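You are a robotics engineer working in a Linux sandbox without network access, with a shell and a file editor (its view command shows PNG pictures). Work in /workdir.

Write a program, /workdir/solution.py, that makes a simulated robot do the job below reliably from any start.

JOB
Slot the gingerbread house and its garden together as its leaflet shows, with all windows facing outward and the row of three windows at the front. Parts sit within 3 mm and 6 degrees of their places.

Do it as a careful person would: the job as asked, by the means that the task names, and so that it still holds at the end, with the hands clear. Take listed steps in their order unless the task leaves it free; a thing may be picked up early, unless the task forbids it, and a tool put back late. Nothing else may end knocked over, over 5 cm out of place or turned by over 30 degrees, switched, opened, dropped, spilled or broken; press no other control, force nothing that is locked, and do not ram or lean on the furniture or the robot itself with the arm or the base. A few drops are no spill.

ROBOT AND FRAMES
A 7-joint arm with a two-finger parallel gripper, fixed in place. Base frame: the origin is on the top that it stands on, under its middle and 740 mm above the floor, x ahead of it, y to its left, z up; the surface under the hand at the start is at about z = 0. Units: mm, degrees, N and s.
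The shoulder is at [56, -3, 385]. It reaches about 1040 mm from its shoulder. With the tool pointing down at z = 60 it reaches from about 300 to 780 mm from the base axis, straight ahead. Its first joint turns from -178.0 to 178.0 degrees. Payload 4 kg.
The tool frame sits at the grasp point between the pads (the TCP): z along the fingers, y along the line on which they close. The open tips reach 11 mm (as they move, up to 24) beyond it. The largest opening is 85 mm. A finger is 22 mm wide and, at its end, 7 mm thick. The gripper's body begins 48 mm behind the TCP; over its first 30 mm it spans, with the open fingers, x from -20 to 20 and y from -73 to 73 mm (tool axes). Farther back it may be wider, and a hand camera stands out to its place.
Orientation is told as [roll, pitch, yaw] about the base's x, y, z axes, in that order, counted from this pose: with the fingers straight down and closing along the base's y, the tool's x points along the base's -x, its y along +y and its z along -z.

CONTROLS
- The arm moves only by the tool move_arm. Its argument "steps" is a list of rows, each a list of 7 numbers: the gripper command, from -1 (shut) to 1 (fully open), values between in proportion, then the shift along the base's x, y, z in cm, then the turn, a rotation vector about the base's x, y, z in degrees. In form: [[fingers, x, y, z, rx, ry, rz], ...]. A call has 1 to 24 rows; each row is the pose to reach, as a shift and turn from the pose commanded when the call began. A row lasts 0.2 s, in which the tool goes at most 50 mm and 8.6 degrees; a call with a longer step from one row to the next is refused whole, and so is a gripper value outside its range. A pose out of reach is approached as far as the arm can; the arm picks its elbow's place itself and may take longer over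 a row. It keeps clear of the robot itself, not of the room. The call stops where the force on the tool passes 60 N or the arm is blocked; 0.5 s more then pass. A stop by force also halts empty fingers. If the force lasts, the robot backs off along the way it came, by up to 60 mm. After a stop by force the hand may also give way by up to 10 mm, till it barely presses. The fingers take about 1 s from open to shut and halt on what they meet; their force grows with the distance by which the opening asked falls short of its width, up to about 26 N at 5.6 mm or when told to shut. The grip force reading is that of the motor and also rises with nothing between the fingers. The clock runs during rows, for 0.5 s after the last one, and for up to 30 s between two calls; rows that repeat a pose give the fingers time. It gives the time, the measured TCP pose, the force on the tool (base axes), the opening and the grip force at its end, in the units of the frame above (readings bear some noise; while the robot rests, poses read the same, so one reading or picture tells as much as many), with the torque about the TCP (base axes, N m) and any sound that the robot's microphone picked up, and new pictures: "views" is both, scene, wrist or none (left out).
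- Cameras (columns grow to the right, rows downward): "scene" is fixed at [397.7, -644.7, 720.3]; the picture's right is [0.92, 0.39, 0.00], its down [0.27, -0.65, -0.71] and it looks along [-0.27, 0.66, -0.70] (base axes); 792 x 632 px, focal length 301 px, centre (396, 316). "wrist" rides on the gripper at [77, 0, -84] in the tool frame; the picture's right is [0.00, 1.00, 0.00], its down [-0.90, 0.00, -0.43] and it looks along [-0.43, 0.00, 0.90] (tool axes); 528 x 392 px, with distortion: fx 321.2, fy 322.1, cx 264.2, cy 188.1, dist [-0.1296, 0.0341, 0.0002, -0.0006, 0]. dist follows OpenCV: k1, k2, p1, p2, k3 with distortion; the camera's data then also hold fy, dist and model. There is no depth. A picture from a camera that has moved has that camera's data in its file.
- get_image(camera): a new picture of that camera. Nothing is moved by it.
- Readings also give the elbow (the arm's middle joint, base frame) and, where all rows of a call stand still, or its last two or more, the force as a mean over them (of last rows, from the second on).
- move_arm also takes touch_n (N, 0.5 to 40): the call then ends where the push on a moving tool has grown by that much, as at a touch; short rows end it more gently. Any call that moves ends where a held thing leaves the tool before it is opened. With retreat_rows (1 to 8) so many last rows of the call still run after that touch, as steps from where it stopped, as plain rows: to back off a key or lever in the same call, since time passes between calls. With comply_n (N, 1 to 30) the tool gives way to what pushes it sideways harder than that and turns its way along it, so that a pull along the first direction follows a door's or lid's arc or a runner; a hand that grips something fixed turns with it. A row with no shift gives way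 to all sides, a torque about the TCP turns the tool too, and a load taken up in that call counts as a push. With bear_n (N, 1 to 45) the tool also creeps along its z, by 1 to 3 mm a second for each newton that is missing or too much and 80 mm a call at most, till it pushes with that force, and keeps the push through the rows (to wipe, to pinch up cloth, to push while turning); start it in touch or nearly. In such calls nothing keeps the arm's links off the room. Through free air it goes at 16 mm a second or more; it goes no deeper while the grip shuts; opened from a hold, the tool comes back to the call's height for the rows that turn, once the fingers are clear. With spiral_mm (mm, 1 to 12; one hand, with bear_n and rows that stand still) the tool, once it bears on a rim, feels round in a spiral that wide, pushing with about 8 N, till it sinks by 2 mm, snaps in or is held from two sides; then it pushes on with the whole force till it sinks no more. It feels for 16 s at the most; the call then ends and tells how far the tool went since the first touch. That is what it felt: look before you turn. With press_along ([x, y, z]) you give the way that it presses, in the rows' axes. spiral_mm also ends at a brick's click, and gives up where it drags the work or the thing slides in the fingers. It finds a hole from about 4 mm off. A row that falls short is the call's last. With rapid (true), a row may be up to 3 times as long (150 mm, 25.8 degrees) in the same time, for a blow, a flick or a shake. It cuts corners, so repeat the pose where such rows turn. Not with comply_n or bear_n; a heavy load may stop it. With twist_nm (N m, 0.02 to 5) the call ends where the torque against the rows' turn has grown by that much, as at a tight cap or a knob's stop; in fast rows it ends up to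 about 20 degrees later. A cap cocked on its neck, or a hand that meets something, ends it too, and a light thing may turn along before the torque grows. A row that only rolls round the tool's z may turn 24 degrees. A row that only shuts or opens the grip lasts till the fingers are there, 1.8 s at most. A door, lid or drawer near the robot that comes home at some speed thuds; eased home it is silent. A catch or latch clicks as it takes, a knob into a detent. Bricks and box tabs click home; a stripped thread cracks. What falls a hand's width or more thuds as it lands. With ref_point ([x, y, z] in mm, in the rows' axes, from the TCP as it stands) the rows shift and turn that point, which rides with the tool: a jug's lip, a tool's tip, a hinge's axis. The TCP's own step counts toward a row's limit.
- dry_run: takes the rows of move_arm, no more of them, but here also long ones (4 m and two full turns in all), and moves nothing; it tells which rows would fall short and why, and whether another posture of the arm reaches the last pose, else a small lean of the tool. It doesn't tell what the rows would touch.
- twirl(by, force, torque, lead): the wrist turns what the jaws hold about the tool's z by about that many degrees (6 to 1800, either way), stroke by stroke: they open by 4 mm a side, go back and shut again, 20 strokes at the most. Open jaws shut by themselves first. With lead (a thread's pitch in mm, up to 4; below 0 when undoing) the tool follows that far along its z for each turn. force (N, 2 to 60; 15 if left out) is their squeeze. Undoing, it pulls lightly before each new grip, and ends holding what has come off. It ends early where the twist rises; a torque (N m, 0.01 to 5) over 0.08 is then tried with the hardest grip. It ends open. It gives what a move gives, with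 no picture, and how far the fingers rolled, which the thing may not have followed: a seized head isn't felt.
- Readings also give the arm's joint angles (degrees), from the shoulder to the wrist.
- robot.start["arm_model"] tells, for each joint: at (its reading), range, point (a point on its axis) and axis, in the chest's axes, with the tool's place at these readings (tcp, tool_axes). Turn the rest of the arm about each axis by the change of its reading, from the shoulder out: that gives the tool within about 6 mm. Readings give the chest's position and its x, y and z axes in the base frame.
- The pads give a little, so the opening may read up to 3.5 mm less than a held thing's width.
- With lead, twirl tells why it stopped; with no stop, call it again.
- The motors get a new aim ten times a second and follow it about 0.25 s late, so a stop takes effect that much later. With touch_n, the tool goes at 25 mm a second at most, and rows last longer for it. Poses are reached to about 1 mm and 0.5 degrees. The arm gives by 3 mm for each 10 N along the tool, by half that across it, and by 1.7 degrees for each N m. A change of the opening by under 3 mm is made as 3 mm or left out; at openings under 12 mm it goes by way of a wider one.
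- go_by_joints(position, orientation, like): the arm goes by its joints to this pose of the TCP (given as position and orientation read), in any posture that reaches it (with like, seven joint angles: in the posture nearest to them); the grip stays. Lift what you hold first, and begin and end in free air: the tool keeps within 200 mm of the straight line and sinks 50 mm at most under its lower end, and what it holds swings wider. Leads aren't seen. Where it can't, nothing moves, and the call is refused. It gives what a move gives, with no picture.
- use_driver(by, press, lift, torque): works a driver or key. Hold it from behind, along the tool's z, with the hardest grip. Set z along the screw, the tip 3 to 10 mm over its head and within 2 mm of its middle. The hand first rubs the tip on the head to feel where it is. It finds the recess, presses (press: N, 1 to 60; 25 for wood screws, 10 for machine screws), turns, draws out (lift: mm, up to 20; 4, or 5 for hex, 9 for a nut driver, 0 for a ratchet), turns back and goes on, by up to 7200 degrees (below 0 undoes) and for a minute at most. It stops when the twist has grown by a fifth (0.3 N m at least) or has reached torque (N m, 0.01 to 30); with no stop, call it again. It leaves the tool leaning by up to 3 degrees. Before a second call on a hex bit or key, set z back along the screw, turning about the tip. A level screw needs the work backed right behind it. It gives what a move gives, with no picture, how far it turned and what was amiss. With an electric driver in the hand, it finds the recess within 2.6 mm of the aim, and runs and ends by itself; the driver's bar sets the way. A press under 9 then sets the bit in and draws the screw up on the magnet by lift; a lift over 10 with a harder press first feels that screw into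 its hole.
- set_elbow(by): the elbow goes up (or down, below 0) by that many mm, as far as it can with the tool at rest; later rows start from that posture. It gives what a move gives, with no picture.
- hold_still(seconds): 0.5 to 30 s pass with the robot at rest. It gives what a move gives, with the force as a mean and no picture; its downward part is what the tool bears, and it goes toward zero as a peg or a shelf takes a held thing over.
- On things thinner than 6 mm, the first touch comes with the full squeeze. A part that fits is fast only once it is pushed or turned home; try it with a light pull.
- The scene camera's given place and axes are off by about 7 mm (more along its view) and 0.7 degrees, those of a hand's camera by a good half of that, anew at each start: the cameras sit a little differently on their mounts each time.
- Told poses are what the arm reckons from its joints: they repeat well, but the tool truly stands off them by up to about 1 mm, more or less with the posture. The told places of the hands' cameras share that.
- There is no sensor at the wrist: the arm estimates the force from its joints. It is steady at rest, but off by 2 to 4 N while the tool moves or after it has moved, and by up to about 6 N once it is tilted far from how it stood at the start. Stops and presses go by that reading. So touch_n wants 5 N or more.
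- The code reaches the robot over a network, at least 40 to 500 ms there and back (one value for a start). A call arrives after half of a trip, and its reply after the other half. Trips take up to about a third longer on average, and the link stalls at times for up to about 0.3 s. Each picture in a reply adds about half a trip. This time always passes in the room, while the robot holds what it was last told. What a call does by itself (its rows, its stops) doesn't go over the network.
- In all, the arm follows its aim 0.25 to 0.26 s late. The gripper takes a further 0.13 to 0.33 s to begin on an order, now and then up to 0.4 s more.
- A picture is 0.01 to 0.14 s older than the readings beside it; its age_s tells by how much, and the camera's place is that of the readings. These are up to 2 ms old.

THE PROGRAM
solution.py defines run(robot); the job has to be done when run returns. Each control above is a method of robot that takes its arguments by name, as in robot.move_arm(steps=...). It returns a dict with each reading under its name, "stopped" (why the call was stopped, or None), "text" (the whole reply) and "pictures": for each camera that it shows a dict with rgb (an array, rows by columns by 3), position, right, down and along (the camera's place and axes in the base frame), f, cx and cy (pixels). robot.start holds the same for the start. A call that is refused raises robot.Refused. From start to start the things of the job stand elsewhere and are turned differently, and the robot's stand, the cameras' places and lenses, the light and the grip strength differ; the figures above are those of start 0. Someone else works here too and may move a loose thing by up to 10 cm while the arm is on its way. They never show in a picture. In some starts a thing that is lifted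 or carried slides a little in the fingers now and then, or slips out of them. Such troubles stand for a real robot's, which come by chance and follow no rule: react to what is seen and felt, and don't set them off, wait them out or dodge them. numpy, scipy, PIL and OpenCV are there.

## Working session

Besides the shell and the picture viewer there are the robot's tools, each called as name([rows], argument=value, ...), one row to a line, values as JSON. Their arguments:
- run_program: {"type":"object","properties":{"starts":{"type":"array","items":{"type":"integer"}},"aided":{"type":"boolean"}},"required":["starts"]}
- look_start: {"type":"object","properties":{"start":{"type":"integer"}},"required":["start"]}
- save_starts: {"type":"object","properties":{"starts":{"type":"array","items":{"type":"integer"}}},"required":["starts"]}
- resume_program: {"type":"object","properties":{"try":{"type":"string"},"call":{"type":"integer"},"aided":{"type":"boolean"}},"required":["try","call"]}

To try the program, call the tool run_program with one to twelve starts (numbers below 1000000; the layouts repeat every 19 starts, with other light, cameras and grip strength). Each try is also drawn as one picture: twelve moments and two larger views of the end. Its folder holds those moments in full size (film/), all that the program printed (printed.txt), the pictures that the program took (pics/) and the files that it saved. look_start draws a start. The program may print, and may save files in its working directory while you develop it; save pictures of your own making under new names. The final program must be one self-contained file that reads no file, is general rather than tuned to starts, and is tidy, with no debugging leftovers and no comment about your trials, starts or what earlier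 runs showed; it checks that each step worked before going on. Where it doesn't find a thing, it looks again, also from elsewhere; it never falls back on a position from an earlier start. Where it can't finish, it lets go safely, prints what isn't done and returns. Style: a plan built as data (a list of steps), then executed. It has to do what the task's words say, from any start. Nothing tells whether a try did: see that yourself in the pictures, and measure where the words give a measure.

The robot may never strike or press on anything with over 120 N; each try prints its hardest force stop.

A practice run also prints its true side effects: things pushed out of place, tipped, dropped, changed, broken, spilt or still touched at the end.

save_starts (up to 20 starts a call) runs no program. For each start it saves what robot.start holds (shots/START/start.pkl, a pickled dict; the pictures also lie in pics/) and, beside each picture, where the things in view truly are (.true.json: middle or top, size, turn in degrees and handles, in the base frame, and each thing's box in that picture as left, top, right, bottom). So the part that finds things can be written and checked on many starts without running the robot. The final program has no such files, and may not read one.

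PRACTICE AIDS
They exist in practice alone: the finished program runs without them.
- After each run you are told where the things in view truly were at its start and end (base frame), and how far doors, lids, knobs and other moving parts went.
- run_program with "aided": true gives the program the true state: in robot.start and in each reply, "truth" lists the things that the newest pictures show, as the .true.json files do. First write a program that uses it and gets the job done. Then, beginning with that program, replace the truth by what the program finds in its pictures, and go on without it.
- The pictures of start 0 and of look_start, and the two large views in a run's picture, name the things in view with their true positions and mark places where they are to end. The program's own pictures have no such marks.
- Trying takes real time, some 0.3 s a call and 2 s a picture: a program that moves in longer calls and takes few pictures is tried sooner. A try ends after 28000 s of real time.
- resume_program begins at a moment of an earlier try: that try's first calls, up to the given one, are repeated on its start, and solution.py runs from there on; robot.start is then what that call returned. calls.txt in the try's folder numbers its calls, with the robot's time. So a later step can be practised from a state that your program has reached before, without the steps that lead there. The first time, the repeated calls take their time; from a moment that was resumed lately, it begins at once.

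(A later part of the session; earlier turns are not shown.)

```bash
cd /workdir; cat src/d_parts.py src/e_arm.py
```

```text
# ---------------------------------------------------------------- the parts and the plan

@dataclass(eq=False)
class Hold:
    """A way to hold a part, in the part's own axes."""
    point: tuple            # where the lowest corners of the pads come
    across: np.ndarray      # the line on which the fingers close
    width: float
    bite: float             # how far the opening asked lies under the width: little, since biscuits dent

    def grasp(self, side, tilt):
        """The tool's pose on the part. With a tilt above 0 the camera goes down."""
        lean = frame((0, 0, 0), side * np.cross(Z, self.across), -Z) @ turn(-tilt * Y)
        return shift(self.point) @ shift(11 * abs(np.sin(np.radians(tilt))) * Z) @ lean @ shift(-fingertip(self.width) * Z)


@dataclass
class Kind:
    holds: list = field(default_factory=list)
    likeness: int = 1       # in how many turns about its upright axis it looks the same
    holder: str = None      # what it stands in, if not on the table
    trimmed: bool = False   # whether only its trim tells its front from its back


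def by_faces(height, x=0):
    return Hold((x, 0, height), Y, 8, .7)


KINDS = dict(
    base=Kind(), rack=Kind(), strip=Kind(likeness=2), leaflet=Kind(),
    bay=Kind([Hold((0, 0, 35), Y, 20, .9), Hold((0, 0, 35), X, 38, .9)], trimmed=True),
    door=Kind([by_faces(46)], 1, 'rack', True),
    gable=Kind([by_faces(143)], 2, 'rack'),
    back_wall=Kind([by_faces(86)], 1, 'rack', True),
    front_wall=Kind([by_faces(86)], 1, 'rack', True),
    roof=Kind([Hold((0, -5, 10.5), X, 32, .9)]),
    stack=Kind([Hold((0, 0, 13), X, 27, .9), Hold((0, 0, 15), Y, 31, .9)], 2),
    pot=Kind([Hold((0, 0, 16), X, 12, .8)], 16),
    trunk=Kind([by_faces(49)], 2, 'rack'),
    crown=Kind([by_faces(29, 18)], 2, 'rack'),
    railing=Kind([by_faces(20)], 2, 'rack'),
    pillar_box=Kind([Hold((0, 0, 31), X, 24, 1.2)], 16),
    lamp=Kind([Hold((0, 0, 79), X, 22, .8)], 16, 'strip'),
)

# Where things can stand in their holders, and how high these reach.
SLOTS = dict(rack=[shift(x, y, RACK_FLOOR) @ turn(yaw * Z) for yaw in (0, 180) for y in GROOVES for x in range(-140, 141, 4)],
             strip=[shift(x, 0, RACK_FLOOR) for x in STRIP_HOLES])


@dataclass
class Step:
    """One part to put in. Its seat is told on the base, whose front is towards -y; the rest is told from the seat."""
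    name: str
    kind: str
    seat: np.ndarray
    hosts: tuple = ()       # the earlier parts that carry it; without any, the base does
    gate: float = 14.5      # the height at which it is lined up, just before it enters
    entered: float = 8      # the height at which it has surely entered
    way: tuple = ((0, 0, 45),)    # the points by which it comes to the gate
    span: float = 10        # how far its tabs or slots reach along x


def on_base(x, y, z, yaw=0):
    return shift(x, y, z) @ turn(yaw * Z)


def wall_step(name, kind, yaw):
    return Step(name, kind, on_base(0, 39, BASE_TOP, yaw) @ shift(-48 * Y), GABLES, 52, 19, ((0, -8, 140), (0, -4, 66)), 54)


def roof_step(name, yaw):
    seat = on_base(0, 39, 12.5, yaw) @ shift(0, -30.65, 139.25) @ turn(SLOPE * X)
    return Step(name, 'roof', seat, GABLES, 13, 6, ((0, -4, 45),), 54)


GABLES = ('left gable', 'right gable')
PLAN = [
    Step('bay window', 'bay', on_base(-21, -25.5, 12), span=19),
    Step('door', 'door', on_base(26, -19.5, 12.5)),
    Step('left gable', 'gable', on_base(-54, 39, 12.5, 90), way=((0, 0, 75),), span=25),
    Step('right gable', 'gable', on_base(54, 39, 12.5, 90), way=((0, 0, 75),), span=25),
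    wall_step('back wall', 'back_wall', 180),
    wall_step('front wall', 'front_wall', 0),
    roof_step('back roof', 180),
    roof_step('front roof', 0),
    Step('left stack', 'stack', on_base(-54, 39, 176.5), ('left gable',), 17.5, 11, span=6),
    Step('right stack', 'stack', on_base(54, 39, 176.5), ('right gable',), 17.5, 11, span=6),
    Step('left pot', 'pot', on_base(-54, 39, 194.5), ('left stack',), 13.5, 6, span=0),
    Step('right pot', 'pot', on_base(54, 39, 194.5), ('right stack',), 13.5, 6, span=0),
    Step('trunk', 'trunk', on_base(-82, -59, 12), way=((-20, -20, 70), (0, 0, 34))),
    Step('crown', 'crown', on_base(-82, -59, 34.3, 90), ('trunk',), 55, 15, ((-15, 0, 75),), span=4),
    Step('left railing', 'railing', on_base(-20, -97, 12.5), way=((0, -15, 60), (0, 0, 28)), span=15),
    Step('right railing', 'railing', on_base(48, -97, 12.5), way=((0, -15, 60), (0, 0, 28)), span=15),
    Step('pillar box', 'pillar_box', on_base(94, -93, 12), span=0),
    Step('lamp post', 'lamp', on_base(100, -51, 12), entered=7.5, span=0),
]


# ---------------------------------------------------------------- the arm

FULL_OPENING = 85.2


class Trouble(Exception):
    """Something didn't go as planned."""


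class Linkage:
    """The arm with its elbow held up. A posture is: swing, lean, bend, twist, wrist and roll."""

    LOW = np.array([-165, -60, 14, -85, 10, -168])
    HIGH = np.array([118, 110, 143, 85, 112, 168])

    def __init__(self, start):
        model = start['arm_model']
        points = np.array(list(model['point']) + [model['tcp']]) @ np.array(start['chest axes']) + start['chest position']
        self.shoulder = np.r_[points[0, :2], points[1, 2]]
        self.upper, self.fore, self.hand = norm(points[[3, 5, 7]] - points[[1, 3, 5]])

    def posture(self, tool):
        wrist = apply(tool, -self.hand * Z) - self.shoulder
        cosine = (wrist @ wrist - self.upper ** 2 - self.fore ** 2) / (2 * self.upper * self.fore)
        bend = np.arccos(np.clip(cosine, -1, 1))
        lean = angle(wrist, Z) - heading((self.upper + self.fore * np.cos(bend), self.fore * np.sin(bend)))
        forearm = turn(heading(wrist) * Z) @ turn((lean + np.degrees(bend)) * Y)
        rest = forearm[:3, :3].T @ tool[:3, :3]
        return np.array([heading(wrist), lean, np.degrees(bend), heading(rest[:, 2]), angle(rest[:, 2], Z),
                         heading(rest[2] * [1, -1, 0])])

    def elbow(self, posture):
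        """The elbow's pose, with z along the forearm."""
        swing, lean, bend = posture[:3]
        return shift(self.shoulder) @ turn(swing * Z) @ turn(lean * Y) @ shift(self.upper * Z) @ turn(bend * Y)

    def tool(self, posture):
        twist, wrist, roll = posture[3:]
        return (self.elbow(posture) @ shift(self.fore * Z) @ turn(twist * Z) @ turn(wrist * Y) @ turn((roll + 180) * Z)
                @ shift(self.hand * Z))

    def strain(self, tool):
        """What speaks against a pose: joints near their ends, or a swing towards the mast behind the arm."""
        posture = self.posture(tool)
        margin = np.minimum(posture - self.LOW, self.HIGH - posture)
        if margin.min() < 0:
            return np.inf
        return (np.maximum(1 - margin / (25, 10, 12, 30, 15, 10), 0) ** 2).sum() * 4 + abs(posture[5]) / 200

    def nearest(self, tool):
        """The pose itself, or one near it if it is out of reach."""
        return self.tool(np.clip(self.posture(tool), self.LOW, self.HIGH))

    def sweep(self, a, b, pace):
        """Poses from a to b along which every joint turns evenly, by so many degrees at the most."""
        first, last = self.posture(a), self.posture(b)
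        count = int((abs(last - first) / (1, 1, 1, 2, 2, 3)).max() / pace) + 1
        return [self.tool(posture) for posture in np.linspace(first, last, count + 1)[1:-1]] + [b]


class Arm:
    """Moves the tool by poses, and keeps the last reply."""

    def __init__(self, robot):
        self.robot, self.reply = robot, robot.start
        self.linkage = Linkage(robot.start)
        self.aim, self.opening = self.pose, FULL_OPENING

    @property
    def pose(self):
        return tool_pose(self.reply)

    def follow(self, poses, speed=1., hold=0, opening=None, look=False, **options):
        """Go through the poses in straight lines. Returns whether nothing stopped the arm."""
        self.opening = self.opening if opening is None else min(opening, FULL_OPENING)
        rows = [self.aim]
        for pose in poses:
            start, way = rows[-1], six_of(inv(rows[-1]) @ pose)
            count = int(max(norm(way[:3]) / 45, norm(way[3:]) / 8) / speed) + 1
            rows += [blend(start, pose, k / count) for k in range(1, count + 1)]
        rows = rows[1:] + rows[-1:] * hold
        for first in range(0, len(rows), 20):
            batch = rows[first:first + 20]
            steps = [[2 * self.opening / FULL_OPENING - 1, *(row - self.aim)[:3, 3] / 10, *six_of(row @ inv(self.aim))[3:]]
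                     for row in batch]
            if look and first + 20 >= len(rows):
                options['views'] = 'wrist'
            self.reply = self.robot.move_arm(steps=np.array(steps).tolist(), **options)
            if not self._arrived(batch[-1]):
                return False
        return True

    def swing(self, goal):
        """Go by the joints, which keeps the elbow up. Returns whether nothing stopped the arm."""
        for pose in self.linkage.sweep(self.aim, goal, 45):
            swing, lean, bend, twist, wrist, roll = self.linkage.posture(pose)
            orientation = Rotation.from_matrix((pose @ inv(TOOL_DOWN))[:3, :3]).as_euler('xyz', degrees=True)
            try:
                self.reply = self.robot.go_by_joints(position=pose[:3, 3].tolist(), orientation=orientation.tolist(),
                                                     like=[swing, lean, 0, bend, -twist, wrist, -roll])
                arrived = self._arrived(pose)
            except self.robot.Refused:
                arrived = self.follow(self.linkage.sweep(self.aim, pose, 3), speed=.7)
            if not arrived:
                return False
        return True

    def _arrived(self, pose):
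        arrived = not self.reply['stopped'] and norm((self.pose - pose)[:3, 3]) < 6
        self.aim = pose if arrived else self.pose
        return arrived
```

```bash
cd /workdir; cat src/f_room.py src/g_scout.py
```

```text
# ---------------------------------------------------------------- the room

@dataclass(eq=False)
class Thing:
    kind: str
    pose: np.ndarray
    holder: 'Thing' = None      # the rack, strip or base that it stands in

    @property
    def shape(self):
        return SHAPES[self.kind]

    @property
    def middle(self):
        return apply(self.pose, self.shape.middle)


class Room:
    """The things as last seen, and what room they leave the arm."""

    TALLEST = 290

    def __init__(self, linkage):
        self.linkage, self.things = linkage, []
        self.floor = self.TALLEST       # nothing unknown reaches above this

    def all(self, kind):
        return [thing for thing in self.things if thing.kind == kind]

    def scene(self, *without):
        return [(thing.shape, thing.pose) for thing in self.things if thing not in without]

    def move(self, thing, pose):
        """Note a thing's new pose; what stands in it goes along."""
        for rider in self.things:
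            if rider.holder is thing:
                rider.pose = pose @ inv(thing.pose) @ rider.pose
        thing.pose = pose

    def vacant(self, spots, *without):
        """Which of these spots on the table no known thing covers."""
        free = np.ones(len(spots), bool)
        for shape, pose in self.scene(*without):
            local = apply(inv(pose), at_height(spots, 0))[:, :2]
            free &= norm(local - np.clip(local, shape.low[:2], shape.high[:2])) > 3
        return free

    def blocks(self, points):
        """Whether a known thing lies across the line through these points."""
        return any(shape.trace(apply(inv(pose), points[0]), (points[-1:] - points[0]) @ pose[:3, :3])[0][0] < 1
                   for shape, pose in self.scene())

    def gaps(self, tools, opening, reach, part=None, grasp=None):
        """For each piece of the arm, and the part if it is held so, the least gap at these poses; reach at the most."""
        cloud = np.concatenate([np.zeros((0, 3))] + [apply(pose, shape.cloud) for shape, pose in self.scene(part)])
        forearm = np.array([(-60, 60, -60, 60, 0, self.linkage.fore)])
        gaps = []
        for tool in tools:
            pieces = [(tool, hand_boxes(opening)), (self.linkage.elbow(self.linkage.posture(tool)), forearm)]
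            if grasp is not None:
                pieces.append((tool @ inv(grasp), np.c_[part.shape.low, part.shape.high].reshape(1, 6)))
            gaps.append(np.concatenate([self._gaps(cloud, pose, boxes, reach) for pose, boxes in pieces]))
        return np.min(gaps, 0)

    def _gaps(self, cloud, pose, boxes, reach):
        low, high = boxes[:, ::2], boxes[:, 1::2]
        middle, half = apply(pose, (low + high) / 2), (high - low) / 2 @ abs(pose[:3, :3]).T
        near = cloud[cloud[:, 2] > (middle - half)[:, 2].min() - reach]
        near = apply(inv(pose), near)
        near = near[((near > low.min(0) - reach) & (near < high.max(0) + reach)).all(1), None]
        gaps = norm(np.maximum(np.maximum(low - near, near - high), 0)).min(0, initial=reach)
        return np.minimum(gaps, (middle - half)[:, 2] - self.floor)

    def way_over(self, start, goal, opening, part=None, grasp=None):
        """Poses above the start and the goal between which the arm can swing freely."""
        for height in np.arange(min(start[2, 3], goal[2, 3]), 700, 30):
            ends = [self.linkage.nearest(shift(0, 0, max(0, height - pose[2, 3])) @ pose) for pose in (start, goal)]
            if all(self.gaps([tool], opening, 25, part, grasp).min() >= 25 for tool in ends + self.linkage.sweep(*ends, 2.5)):
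                return ends
        raise Trouble('there is no free way for the arm')


@dataclass
class Route:
    """The way by which the tool comes down to a part or its seat."""
    room: Room
    part: Thing
    grasp: np.ndarray
    opening: float
    tools: list     # from above to the end

    @cached_property
    def strain(self):
        return max(self.room.linkage.strain(tool) for tool in (self.tools[0], self.tools[-1]))

    @cached_property
    def crowding(self):
        above = [shift(height * Z) @ self.tools[0] for height in (30, 60, 100, 150)]
        gaps = self.room.gaps(self.tools + above, self.opening, 12, self.part)
        return np.inf if gaps.min() < .7 else (1 - gaps / 12) ** 2 @ np.linspace(2, 8, len(gaps))


@dataclass
class Handling:
    """How to bring a part to its seat."""
    cost: float
    part: Thing = None
    hold: Hold = None
    turned: np.ndarray = None   # the turn that leaves the part looking the same and suits its seat
    grasp: np.ndarray = None    # the tool's pose on the part so turned


HOVER = 65      # how far above its grasp the tool stops to look
PLAY = 8        # how much wider than a part the fingers are opened


def plan_handling(room, step, part, seat):
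    """The best way to hold this part both where it stands and at its seat."""
    kind, options = KINDS[part.kind], []
    turns = [turn(yaw * Z) for yaw in np.arange(kind.likeness) * 360 / kind.likeness]
    heights = list(step.way) + [(0, 0, step.gate), (0, 0, 0)]
    for hold, side, tilt in product(kind.holds, (1, -1)[:1 + (kind.likeness < 3)], range(-40, 51, 10)):
        grasp, opening = hold.grasp(side, tilt), hold.width + PLAY
        picks = [Route(room, part, turned @ grasp, opening, [shift(h * Z) @ part.pose @ turned @ grasp for h in (HOVER, 30, 0)])
                 for turned in turns]
        drops = [Route(room, part, turned @ grasp, opening, [seat @ shift(h) @ turned @ grasp for h in heights])
                 for turned in turns]
        awkward = (tilt / (22 if tilt > 0 else 16)) ** 2 + kind.holds.index(hold)
        options += [(awkward + pick.strain + drop.strain, hold, pick, drop) for pick, drop in product(picks, drops)]
    best = Handling(np.inf)
    for cost, hold, pick, drop in sorted(options, key=lambda option: option[0]):
        if cost < best.cost and cost + pick.crowding < best.cost and cost + pick.crowding + drop.crowding < best.cost:
            best = Handling(cost + pick.crowding + drop.crowding, part, hold, pick.grasp @ inv(drop.grasp), drop.grasp)
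    return best


# ---------------------------------------------------------------- looking round

def camera_pose(target, distance, bearing, dip):
    """A camera that looks at a point, along this bearing and so far below the level."""
    return shift(target) @ turn(bearing * Z) @ turn(dip * Y) @ frame((0, 0, 0), Y, X) @ shift(-distance * Z)


def rest_of(kind):
    return shift(RACK_FLOOR * Z) if KINDS[kind].holder else np.eye(4)


def upright(kind, pose):
    """The nearest pose in which a thing of this kind stands as it should."""
    x, y, yaw = place_of(pose)
    return shift(x, y, 0) @ turn(yaw * Z) @ rest_of(kind)


@cache
def finder_for(kind):
    return Finder(SHAPES[kind], rest_of(kind), RACK_TOP * bool(KINDS[kind].holder), not KINDS[kind].holder)


def slots_in(holder_kind, pose):
    return np.array([place_of(pose @ slot) for slot in SLOTS[holder_kind]])


class Scout:
    """Carries the hand's camera about, and keeps the room up to date."""

    def __init__(self, robot):
        self.arm = Arm(robot)
        self.room = Room(self.arm.linkage)
        self.mount = told_mount(robot.start)
        self.base = self.held = self.grasp = None

    def move(self, poses, **options):
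        self.insist(lambda: self.arm.follow(poses, **options))

    def insist(self, action):
        if not (action() or action()):
            raise Trouble(f"the arm didn't get there ({self.arm.reply['stopped']})")

    def travel(self, goal, **options):
        first, last = self.room.way_over(self.arm.aim, goal, self.arm.opening, self.held, self.grasp)
        self.move([first], speed=.7)
        self.insist(lambda: self.arm.swing(last))
        self.move([goal], speed=.7, hold=1, look=True, **options)

    def view(self):
        if 'wrist' not in self.arm.reply.get('pictures', ()):
            self.arm.follow([], hold=1, look=True)
        return View(self.arm.reply, self.mount)

    def look_at(self, target, distance, bearings=range(0, 360, 90), dip=65):
        """Take a picture of a point, along one of these bearings as nearly as the arm and the room allow."""
        linkage, options = self.arm.linkage, []
        now = linkage.posture(self.arm.aim)
        for bearing, aside, steeper, farther in product(bearings, range(-60, 61, 20), (0, -10, 10, 20), (0, 50, 100)):
            camera = camera_pose(target, distance + farther, bearing + aside, dip + steeper)
            cost = (aside / 25) ** 2 + (steeper / 8) ** 2 + (farther / 40) ** 2 + linkage.strain(camera @ inv(self.mount))
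            options.append((cost + abs(linkage.posture(camera @ inv(self.mount)) - now).max() / 100, camera))
        for cost, camera in sorted(options, key=lambda option: option[0]):
            tool = camera @ inv(self.mount)
            sight = np.linspace(camera[:3, 3], target, 12)[:-3]
            if (cost < np.inf and tool[2, 3] > 150 and not self.room.blocks(sight)
                    and self.room.gaps([tool], self.arm.opening, 30, self.held, self.grasp).min() >= 30):
                self.travel(tool)
                return self.view()
        return self.view()

    def look_down(self, azimuth, radius):
        return self.look_at(apply(turn(azimuth * Z), radius * X), 490, [azimuth + 180], 90)

    def survey(self):
        """Find the base, learn how the camera sits on the hand, and find everything else."""
        self.move([shift(max(0, Room.TALLEST + 80 - self.arm.aim[2, 3]) * Z) @ self.arm.aim], opening=0, hold=2)
        self.find_base()
        views = self.look_round()
        self.calibrate(views)
        for _ in range(2):
            found = self.search('leaflet', views)
            if found and found[0].quality > .3:
                self.room.things.append(Thing('leaflet', found[0].pose))
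        self.room.floor = 0
        wanted = ['rack', 'strip'] + [step.kind for step in PLAN]
        for kind in sorted(wanted, key=lambda kind: -SHAPES[kind].radius - 1000 * (kind in SLOTS)):
            pose = self.identify(kind, views)
            if pose is None:
                views += self.look_round(18)
                pose = self.identify(kind, views)
            if pose is None:
                raise Trouble(f"a {kind.replace('_', ' ')} is nowhere to be seen")
            self.room.things.append(Thing(kind, pose, self.holder_of(kind)))

    def find_base(self):
        first = heading(self.arm.aim[:3, 3])
        for radius, aside in product((430, 650), (40, 0, -40, 80, -80, 120, -120)):
            found = self.search('base', [self.look_down(min(first + aside, 90), radius)])
            if found and found[0].quality > .5 and found[0].count > 250:
                self.base = Thing('base', found[0].pose)
                self.room.things.append(self.base)
                return
        raise Trouble('the base is nowhere to be seen')

    def look_round(self, aside=0):
        """Pictures of the table around the base: from above, and at a slant from all sides."""
        azimuth, front = heading(self.base.pose[:3, 3]) + aside, heading(self.base.pose[:3, 1]) + aside
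        views = [self.look_down(turned, 420) for turned in np.linspace(min(azimuth + 60, 92), azimuth - 80, 5)]
        views += [self.look_down(turned, 690) for turned in np.linspace(azimuth - 50, min(azimuth + 54, 108), 5)]
        views += [self.look_at(apply(self.base.pose, (x, 90, 90)), 480, [front + turned], 52)
                  for x, turned in ((220, 0), (-330, 0), (-380, 45))]
        return views + [self.look_at(self.base.middle, 490, [azimuth + turned], dip)
                        for turned, dip in ((130, 56), (80, 90), (30, 58), (-30, 90), (-90, 56))]

    def calibrate(self, views):
        """Correct the camera's place on the hand, so that all pictures show the base in one place on the table."""
        for spans in ((20, 10, 4), (4, 2)):
            fits = [fit([view], self.base.shape, self.base.pose, (9, 9, 9, 2, 2, 2), spans=spans) for view in views]
            sightings = [(view.tool, inv(view.camera) @ found.pose,
                          inv(np.linalg.cholesky(found.spread + np.diag((.3, .3, .3, .1, .1, .06)) ** 2)))
                         for view, found in zip(views, fits) if found.quality > .5 and found.count > 200]

            def misses(change):
                base, mount = self.base.pose @ motion(change[6:]), self.mount @ motion(change[:6])
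                return np.concatenate([weight @ six_of(inv(base) @ tool @ mount @ seen) for tool, seen, weight in sightings]
                                      + [change[:6] / (6, 6, 6, 1, 1, 1), base[2, [0, 1, 3]] / (.003, .003, .7)])

            change = least_squares(misses, np.zeros(12), loss='soft_l1', f_scale=2).x
            self.mount, self.base.pose = self.mount @ motion(change[:6]), upright('base', self.base.pose @ motion(change[6:]))
            for view in views:
                view.camera = view.tool @ self.mount

    def holder_of(self, kind):
        return next(iter(self.room.all(KINDS[kind].holder)), None)

    def settle(self, kind, pose, views, *without):
        """Fit a thing that stands about there to the pictures that show it best."""
        shape, points = SHAPES[kind], apply(pose, SHAPES[kind].spot[:40])
        views = sorted(views, key=lambda view: -view.shows(view.project(points)).mean() / norm(view.camera[:3, 3] - points[0]))
        return fit(views[:4], shape, upright(kind, pose), (8, 8, 1, .3, .3, 8), self.room.scene(*without),
                   (6, 3) if shape.radius < 150 else (20, 10, 4, 3))

    def search(self, kind, views, *without):
        """Fits for a thing of this kind that isn't known yet, the likeliest first."""
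        finder, holder = finder_for(kind), self.holder_of(kind)

        def allowed(spots):
            return self.room.vacant(spots, holder, *without) & (norm(spots) < 1000)

        if holder:
            places = slots_in(holder.kind, holder.pose)
            poses = finder.best(views, places[allowed(places[:, :2])], 6, .2)
        else:
            poses = finder.best(views, np.concatenate([finder.guesses(view, allowed) for view in views]), 4)
        if kind == 'rack':
            poses = [pose @ turn(yaw * Z) for pose in poses[:2] for yaw in (0, 90, 180, 270)]
        fits = [self.settle(kind, pose, views, *without) for pose in poses]
        contents = [name for name in KINDS if KINDS[name].holder == kind]

        def promise(found):
            filled = [finder_for(name).likeness(views, slots_in(kind, found.pose)).max() for name in contents]
            return (found.quality + .1) * finder.likeness(views, place_of(found.pose)[None])[0] * np.mean(filled or 1) ** 3

        return sorted((found for found in fits if allowed(found.pose[None, :2, 3])[0]), key=promise, reverse=True)

    def identify(self, kind, views, *without):
        """The pose of a thing of this kind, or None. What isn't plain from the pictures gets a closer look."""
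        for found in self.search(kind, views, *without):
            if found.quality > (.3 if kind == 'rack' else .58):
                return found.pose
            if found.quality > .2:
                view = self.look_at(apply(found.pose, SHAPES[kind].middle), 280 + SHAPES[kind].radius)
                found = self.settle(kind, found.pose, [view], *without)
                if found.quality > .5:
                    return found.pose
        return None

    def track(self, thing, view):
        """Bring a thing's pose up to date from a picture. Returns whether it is where it was."""
        found = self.settle(thing.kind, thing.pose, [view], thing)
        if found.quality > .35:
            self.room.move(thing, found.pose)
        return found.quality > .35

    def find_again(self, thing):
        """Look for a thing that isn't where it was: first nearby, then all over the table."""
        views, first = [], heading(thing.middle) + 180
        for attempt in range(4):
            views += [self.look_at(thing.middle, 380, [first + 100 * attempt], 75)] if attempt < 3 else self.look_round()
            if thing.holder and not self.track(thing.holder, views[-1]):
                self.find_again(thing.holder)
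            pose = self.identify(thing.kind, views, thing)
            if pose is not None:
                self.room.move(thing, pose)
                return
        raise Trouble(f"a {thing.kind.replace('_', ' ')} is nowhere to be seen")
```

```bash
cd /workdir; cat src/h_builder.py; cat tmp/dev_tail.py; cat dv.py; cat build.sh
```

```text
# ---------------------------------------------------------------- building

STEPS = {step.name: step for step in PLAN}
FIRM = (.6, .5, .6, .4, .7, .4)     # how far a part may be from where it was gripped, in the tool's axes
SLID = (5, .6, 6, .6, 8, .6)
PECKS = ((0, 0), (0, .5), (0, -.5), (.8, 0), (-.8, 0))


class Builder(Scout):
    """Carries out the steps of the plan."""

    def __init__(self, robot):
        super().__init__(robot)
        self.placed = {}
        self.gripped = None

    def assemble(self, step):
        for attempt in range(4):
            try:
                hold = self.pick(step)
                self.insert(step)
                self.release(step, hold)
                return
            except Trouble as trouble:
                print(f'{step.name}: {trouble}')
                if self.held:
                    raise
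        raise Trouble(f"the {step.name} wouldn't go in")

    def choose(self, step):
        """Of parts that are alike, take the one that leaves the best handling for all of them."""
        steps = [other for other in PLAN if other.kind == step.kind and other.name not in self.placed]
        parts = [part for part in self.room.all(step.kind) if part not in self.placed.values()]
        choices = [[plan_handling(self.room, other, part, self.seat(other)) for other, part in zip(steps, order)]
                   for order in permutations(parts)]
        best = min(choices, key=lambda choice: choice[0].cost + sum(min(later.cost, 1000) for later in choice[1:]))[0]
        if best.part is None:
            raise Trouble('the hand has no room to take it and put it in')
        return best

    def pick(self, step):
        handling = self.choose(step)
        part, hold = handling.part, handling.hold
        self.inspect(part)
        handling = plan_handling(self.room, step, part, self.seat(step))
        part.pose, hold, grasp = part.pose @ handling.turned, handling.hold, handling.grasp
        self.arm.opening = hold.width + PLAY
        self.travel(shift(HOVER * Z) @ part.pose @ grasp)
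        for attempt in range(4):
            view = self.view()
            if not self.track(part, view):
                self.move([shift(HOVER * Z) @ part.pose @ grasp])
                raise Trouble("it isn't where it was")
            off = six_of(inv(view.tool) @ part.pose @ grasp)
            if attempt == 3 or (abs(off) < (1, .6, 1, 1.5, 2, 1.5)).all():
                break
            aim = part.pose @ grasp @ inv(view.tool) @ self.arm.aim
            self.move([shift(8 * Z) @ aim, aim], speed=.3, hold=1, look=True)
        self.squeeze(hold)
        self.held, self.gripped = part, grasp @ inv(motion(off * (1, 0, 1, 0, 1, 0)))
        self.grasp, part.holder = self.gripped, None
        self.move([shift(25 * Z) @ self.arm.aim], speed=.15, hold=1, look=True)
        self.see_held(self.view())
        return hold

    def inspect(self, part):
        """See that a part and the loose things near it are where they were, and which way it faces."""
        self.arm.opening, trimmed = 0, KINDS[part.kind].trimmed
        for attempt in range(3):
            bearings = heading(part.pose[:3, 1]) + np.arange(0, 360, 180 if trimmed or part.holder else 90)
            view = self.look_at(part.middle, 280 + part.shape.radius / 2, bearings, 55 if trimmed else 65)
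            there = self.track(part, view)
            for thing in self.room.things:
                if thing is not part and self.in_plain_view(thing, view) and not self.track(thing, view):
                    self.find_again(thing)
            if there:
                break
            self.find_again(part)
        side = unit(apply(inv(part.pose), view.camera[:3, 3]))[1]
        if trimmed and there and abs(side) > .2:
            towards = part.pose @ turn(180 * Z * (side > 0))
            part.pose = towards @ turn(180 * Z * (trim_contrast(view, part.shape, towards) < 1.35))

    def in_plain_view(self, thing, view):
        if thing.holder or not (KINDS[thing.kind].holds or thing.kind == 'strip'):
            return False
        points = apply(thing.pose, thing.shape.spot[:40])
        nearest = view.trace(unit(points - view.camera[:3, 3]), [(thing.shape, thing.pose)] + self.room.scene(thing))[1]
        return (view.shows(view.project(points)) & (nearest == 0)).mean() > .9

    def squeeze(self, hold):
        """Close the fingers till they hold the part lightly."""
        for harder in (0, 0, .1, .1, .2, .3, .4, .6, .9, 1.3, 1.8, 2.4):
            self.arm.follow([], hold=5, opening=hold.width - hold.bite - harder)
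            if self.arm.reply['grasp_force'] > 1:
                return
            self.arm.follow([], hold=3, opening=hold.width + PLAY)
        self.move([shift(HOVER * Z) @ self.arm.aim])
        raise Trouble('the fingers closed on nothing')

    def see_held(self, view):
        """Note how the part sits in the fingers. Returns how far it has slid in them."""
        part, others = self.held, self.room.scene(self.held)
        pinch, due = self.gripped @ shift(14 * Z), view.tool @ inv(self.gripped)
        found = fit([view], part.shape, due, about(pinch, FIRM), others, (5, 2))
        slid = max((fit([view], part.shape, due @ shift(rise * Z), about(pinch, SLID), others, (14, 6, 2), due)
                    for rise in (0, 6, -6)), key=lambda other: other.quality)
        if slid.quality > found.quality + .04:
            found = slid
            self.gripped = inv(found.pose) @ view.tool
        if found.quality < .3:
            raise Trouble("it isn't in the fingers")
        part.pose, self.grasp = found.pose, inv(found.pose) @ view.tool
        return norm((found.pose - due)[:3, 3])

    def seat(self, step):
        """Where a part belongs, given how the parts that carry it stand."""
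        seat = self.base.pose @ step.seat
        due, real = [], []
        for name in set(step.hosts) & set(self.placed):
            host = inv(step.seat) @ STEPS[name].seat
            contact = inv(host)[:3, 3] * (1, 0, 1)
            due.append(apply(host, contact))
            real.append(apply(inv(seat) @ self.placed[name].pose, contact))
        if not due:
            return seat
        yaw = (heading(real[-1] - real[0]) - heading(due[-1] - due[0]) + 180) % 360 - 180
        return seat @ shift(np.mean(real, 0) - np.mean(due, 0)) @ turn(yaw * Z)

    def see_seat(self, step, view):
        found = fit([view], self.base.shape, upright('base', self.base.pose), (1.5, 1.5, .8, .15, .15, .4),
                    self.room.scene(self.base), (8, 3, 2))
        if found.quality < .3 and found.count > 60:
            raise Trouble("the base isn't where it was")
        self.room.move(self.base, found.pose)
        for name in step.hosts:
            host = self.placed[name]
            found = fit([view], host.shape, host.pose, (.5, .5, .4, .25, .2, .8), self.room.scene(host), (4, 2),
                        self.seat(STEPS[name]))
            host.pose = found.pose if found.quality > .3 else host.pose
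        return self.seat(step)

    def measure(self, step):
        """From a new picture: the seat, and the aim that would put the held part there."""
        view = self.view()
        self.see_held(view)
        seat = self.see_seat(step, view)
        return seat, seat @ inv(self.held.pose) @ self.arm.aim

    def insert(self, step):
        self.travel(self.seat(step) @ shift(step.way[0]) @ self.grasp)
        for offset in step.way[1:] + ((0, 0, step.gate),):
            seat, home = self.measure(step)
            self.move([seat @ shift(offset) @ inv(seat) @ home], speed=.25, hold=1, look=True)
        for peck in PECKS:
            self.line_up(step, shift(*peck, step.gate))
            axis = self.seat(step)[:3, 2]
            self.move([shift((step.entered - step.gate) * axis) @ self.arm.aim], speed=.08, hold=1, look=True, touch_n=8)
            seat, home = self.measure(step)
            height = (inv(seat) @ self.held.pose)[2, 3]
            if height < (step.gate - 2.5 + step.entered) / 2:
                self.move([shift((.3 - height) * axis) @ self.arm.aim], speed=.08, hold=1, look=True)
                return
            self.move([shift((step.gate - height) * axis) @ self.arm.aim], speed=.15, hold=1, look=True)
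        raise Trouble("it won't enter its seat")

    def line_up(self, step, offset):
        """Correct the part's place at the gate. Each time it comes down anew, so that the joints lag as they will later."""
        for gain in (1, .8, .6, .6, .5, .5, 0):
            seat, home = self.measure(step)
            x, y, z, pitch, roll, yaw = abs(six_of(inv(seat @ offset) @ self.held.pose))
            if not gain or max(.7 * x, y + step.span * np.radians(yaw), .25 * z, .3 * pitch, .3 * roll) < .36 - .1 * gain:
                return
            aim = blend(self.arm.aim, seat @ offset @ inv(seat) @ home, gain)
            self.move([shift(8 * seat[:3, 2]) @ aim, aim], speed=.12, hold=1, look=True)

    def release(self, step, hold):
        part, seat = self.held, self.seat(step)
        self.see_held(self.view())
        home = self.arm.aim
        self.arm.follow([], hold=4, opening=hold.width + PLAY)
        self.held = self.grasp = None
        self.move([seat @ shift(offset) @ inv(seat) @ home for offset in step.way[::-1][:1]], speed=.2, hold=1, look=True)
        view = self.view()
        self.move([seat @ shift(offset) @ inv(seat) @ home for offset in step.way[::-1]], speed=.5)
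        seat = self.see_seat(step, view)
        found = fit([view], part.shape, part.pose, (1.5, 1.5, 2, 1.5, 1.5, 2), self.room.scene(part), (8, 3), seat)
        part.pose, part.holder = found.pose, self.base
        off = six_of(inv(seat) @ part.pose)
        if found.quality < .3 or norm(off[:3]) > 2.8 or norm(off[3:]) > 5:
            raise Trouble("it doesn't sit in its place")
        self.placed[step.name] = part


def run(robot):
    builder = Builder(robot)
    try:
        builder.survey()
        for step in PLAN:
            builder.assemble(step)
    except Trouble as trouble:
        print('Not done:', ', '.join(step.name for step in PLAN if step.name not in builder.placed), f'({trouble})')


# ---- development wrapper
import pickle as _p, time as _t, sys as _s, traceback as _tb
np.set_printoptions(precision=2,suppress=True,linewidth=200)
_FITS=[];_NAME={id(s):k for k,s in SHAPES.items()};_B=[None]
class Rec:
    def __init__(s,r): s.r=r;s.start=r.start;s.Refused=r.Refused;s.shots=[];s.log=[]
    def __getattr__(s,n):
        def f(**k):
            try: o=getattr(s.r,n)(**k)
            except s.r.Refused as e: _log('  refused',n,str(e)[:80]);raise
            if 'wrist' in (o.get('pictures') or {}): o['shot']=len(s.shots);s.shots.append(o)
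            if o.get('stopped'): _log('  STOP',n,o['stopped'][:90],o['wrist_force'],o['width'],o['grasp_force'])
            s.log.append((n,k,{a:b for a,b in o.items() if a not in('pictures','truth')}))
            return o
        return f
_LOG=open('dev.txt','w',buffering=1)
def _log(*a):
    r=_B[0].arm.robot if _B[0] else None
    print(f"[{len(r.log)}|{len(r.shots)-1}|{_B[0].arm.reply['time_s']:.0f}]" if r else '',*a,file=_LOG)
_vi=View.__init__
def _vinit(s,reply,mount): _vi(s,reply,mount);s.shot=reply.get('shot',-1)
View.__init__=_vinit
_fit=fit
def fit(views,shape,start,spread,others=(),spans=(8,3),prior=None):
    f=_fit(views,shape,start,spread,others,spans,prior)
    fr=_s._getframe(1)
    while fr.f_code.co_name.startswith('<'): fr=fr.f_back
    _FITS.append(dict(by=fr.f_code.co_name,shots=[v.shot for v in views],kind=_NAME[id(shape)],start=start,spread=spread,others=[(_NAME[id(a)],b) for a,b in others],spans=spans,prior=prior,pose=f.pose,q=f.quality,e=f.edges,c=f.colours,n=f.count,cov=f.spread))
    return f
def _wrap(cls,name,after):
    old=getattr(cls,name)
    def new(s,*a,**k):
        n=len(_FITS);t=_t.process_time()
        try: o=old(s,*a,**k)
        except Trouble as e: _log(' !',name,e,[(f['kind'],round(f['q'],2)) for f in _FITS[n:][-5:]]);raise
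        after(s,a,o,_FITS[n:],_t.process_time()-t);return o
    setattr(cls,name,new)
_q=lambda F:' '.join(f"{f['kind'][:5]}{f['q']:.2f}/{f['n']}" for f in F)
_wrap(Scout,'calibrate',lambda s,a,o,F,t:_log('calib',six_of(inv(told_mount(s.arm.robot.start))@s.mount),place_of(s.base.pose),sum(f['q']>.5 and f['n']>200 for f in F[len(F)//2:])))
_wrap(Scout,'search',lambda s,a,o,F,t:_log('search',a[0],' '.join(f'{f.quality:.2f}{place_of(f.pose).round().astype(int).tolist()}'.replace(' ','') for f in o[:3]),f'{t:.1f}s'))
_wrap(Scout,'track',lambda s,a,o,F,t:_log('  track',_q(F),six_of(inv(F[0]['start'])@F[0]['pose'])))
_wrap(Builder,'see_held',lambda s,a,o,F,t:_log('  held',_q(F),six_of(inv(s.gripped)@s.grasp),'F',s.arm.reply['grasp_force'],s.arm.reply['width']))
_wrap(Builder,'squeeze',lambda s,a,o,F,t:_log('  squeeze',a[0].width-s.arm.opening,s.arm.reply['grasp_force'],s.arm.reply['width']))
_wrap(Builder,'see_seat',lambda s,a,o,F,t:_log('  seat',_q(F),'off',six_of(inv(o)@s.held.pose) if s.held else '','hosts',six_of(inv(s.base.pose@a[0].seat)@o)[[0,1,2,5]],'W',s.arm.reply['wrist_force']))
_wrap(Builder,'release',lambda s,a,o,F,t:_log('PLACED',a[0].name,_q(F[-1:]),six_of(inv(s.base.pose@a[0].seat)@s.placed[a[0].name].pose)))
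_wrap(Builder,'choose',lambda s,a,o,F,t:_log('choose',a[0].name,f'{o.cost:.1f}','tilt',round(angle(o.grasp[:3,2],-Z)*np.sign(-o.grasp[2,0])),o.hold.width,place_of(o.part.pose),f'{t:.1f}s'))
_tc=trim_contrast
def trim_contrast(*a):
    c=_tc(*a);_log('  trim',round(c,2));return c
_init=Builder.__init__
def _binit(s,r): _init(s,r);_B[0]=s
Builder.__init__=_binit
_run=run
def run(robot):
    r=Rec(robot);t=_t.time()
    try: _run(r)
    except Exception: _tb.print_exc(file=_s.stdout)
    b=_B[0];print('placed',len(b.placed),'calls',len(r.log),'pics',len(r.shots),'sim',b.arm.reply['time_s'],'real',round(_t.time()-t),'cpu',round(_t.process_time()))
    _p.dump(r.shots,open('shots.pkl','wb'));_p.dump(r.log,open('log.pkl','wb'))
    _p.dump(dict(mount=b.mount,fits=_FITS,things=[(t.kind,t.pose) for t in b.room.things],placed={k:t.pose for k,t in b.placed.items()}),open('fits.pkl','wb'))
import sys,pickle,numpy as np,time,json,os
np.set_printoptions(precision=2,suppress=True,linewidth=160)
import glob
open('/workdir/tmp/all_dv.py','w').write(''.join(open(f'/workdir/src/{n}.py').read() for n in 'a_frames b_shapes c_vision c_search d_parts e_arm f_room g_scout h_builder'.split()))
exec(compile(open('/workdir/tmp/all_dv.py').read(),'/workdir/tmp/all_dv.py','exec'))
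def load(run): return pickle.load(open(f'/workdir/runs/{run}/shots.pkl','rb'))
def P(x,y,z,yaw): return shift(x,y,z)@turn(yaw*Z)
def show(T): return np.r_[T[:3,3],Rotation.from_matrix(T[:3,:3]).as_euler('xyz',degrees=True)]
def draw(view,items,others=(),sc=3,crop=True,size=None):
    im=cv2.resize(((view.rgb/255)**.8*255).astype('u1'),None,fx=sc,fy=sc,interpolation=cv2.INTER_CUBIC);allp=[]
    for shape,pose in items:
        d=due_edges(view,shape,pose,list(others)+[i for i in items if i[1] is not pose])
        if not d: continue
        off,w=find_edges(view,*d[1:5],3);ok=(w*(abs(off)<1.2)).max(1)>.2
        for p,k in zip(d[1],ok): cv2.circle(im,tuple(np.round(((p+.5)*sc-.5)*8).astype(int)),10,(0,255,0) if k else (255,0,255),-1,cv2.LINE_AA,3)
        allp+=list(d[1])
    if crop and allp:
        a=np.array(allp);c=(a.min(0)+a.max(0))/2;h=(a.max(0)-a.min(0)).max()/2+12
        im=cv2.getRectSubPix(im,(int(2*h*sc),)*2,tuple(c*sc))
    if size: im=cv2.resize(im,(size,size) if crop else (size,int(size*392/528)),interpolation=cv2.INTER_AREA if im.shape[1]>size else cv2.INTER_CUBIC)
    return im[::-1,::-1]
def sheet(ims,out,cols=3):
    h=max(i.shape[0] for i in ims);w=max(i.shape[1] for i in ims);o=np.zeros((h*((len(ims)+cols-1)//cols),w*cols,3),'u1')
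    for k,i in enumerate(ims): o[k//cols*h:k//cols*h+i.shape[0],k%cols*w:k%cols*w+i.shape[1]]=i
    cv2.imwrite(out,o[...,::-1])
class Run:
    def __init__(s,name):
        s.name=name;s.S=load(name);d=pickle.load(open(f'/workdir/runs/{name}/fits.pkl','rb'));s.__dict__.update(d);s._v={}
    def view(s,i):
        if i not in s._v: s._v[i]=View(s.S[i],s.mount)
        return s._v[i]
    def sel(s,by=None,kind=None,shot=None,single=False):
        return [f for f in s.fits if (by is None or f['by']==by) and (kind is None or f['kind']==kind) and (shot is None or shot in f['shots']) and (not single or len(f['shots'])==1)]
    def others(s,f): return [(SHAPES[k],p) for k,p in f['others']]
    def refit(s,f,**k):
        a=dict(views=[s.view(i) for i in f['shots']],shape=SHAPES[f['kind']],start=f['start'],spread=f['spread'],others=s.others(f),spans=f['spans'],prior=f['prior']);a.update(k);return fit(**a)
    def draw(s,f,i=0,size=300,pose=None,crop=True,sc=4):
        im=draw(s.view(f['shots'][i]),[(SHAPES[f['kind']],f['pose'] if pose is None else pose)],s.others(f),sc=sc,size=size,crop=crop).copy()
        cv2.putText(im,f"{s.name[-3:]}#{f['shots'][i]} e{f['e']:.2f} c{f['c']:.2f}",(2,14),0,.5,(255,255,0),1,cv2.LINE_AA);return im
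#!/bin/bash
# build.sh [dev [extra]]
cd /workdir
cat src/a_frames.py src/b_shapes.py src/c_vision.py src/c_search.py src/d_parts.py src/e_arm.py src/f_room.py src/g_scout.py src/h_builder.py > tmp/all.py
cp tmp/all.py solution.py
if [ -n "$1" ]; then cat tmp/dev_tail.py >> solution.py; fi
if [ -n "$2" ]; then echo "$2" >> solution.py; fi
python -m pyflakes tmp/all.py 2>/dev/null; python -c "compile(open('solution.py').read(),'s','exec')"
```

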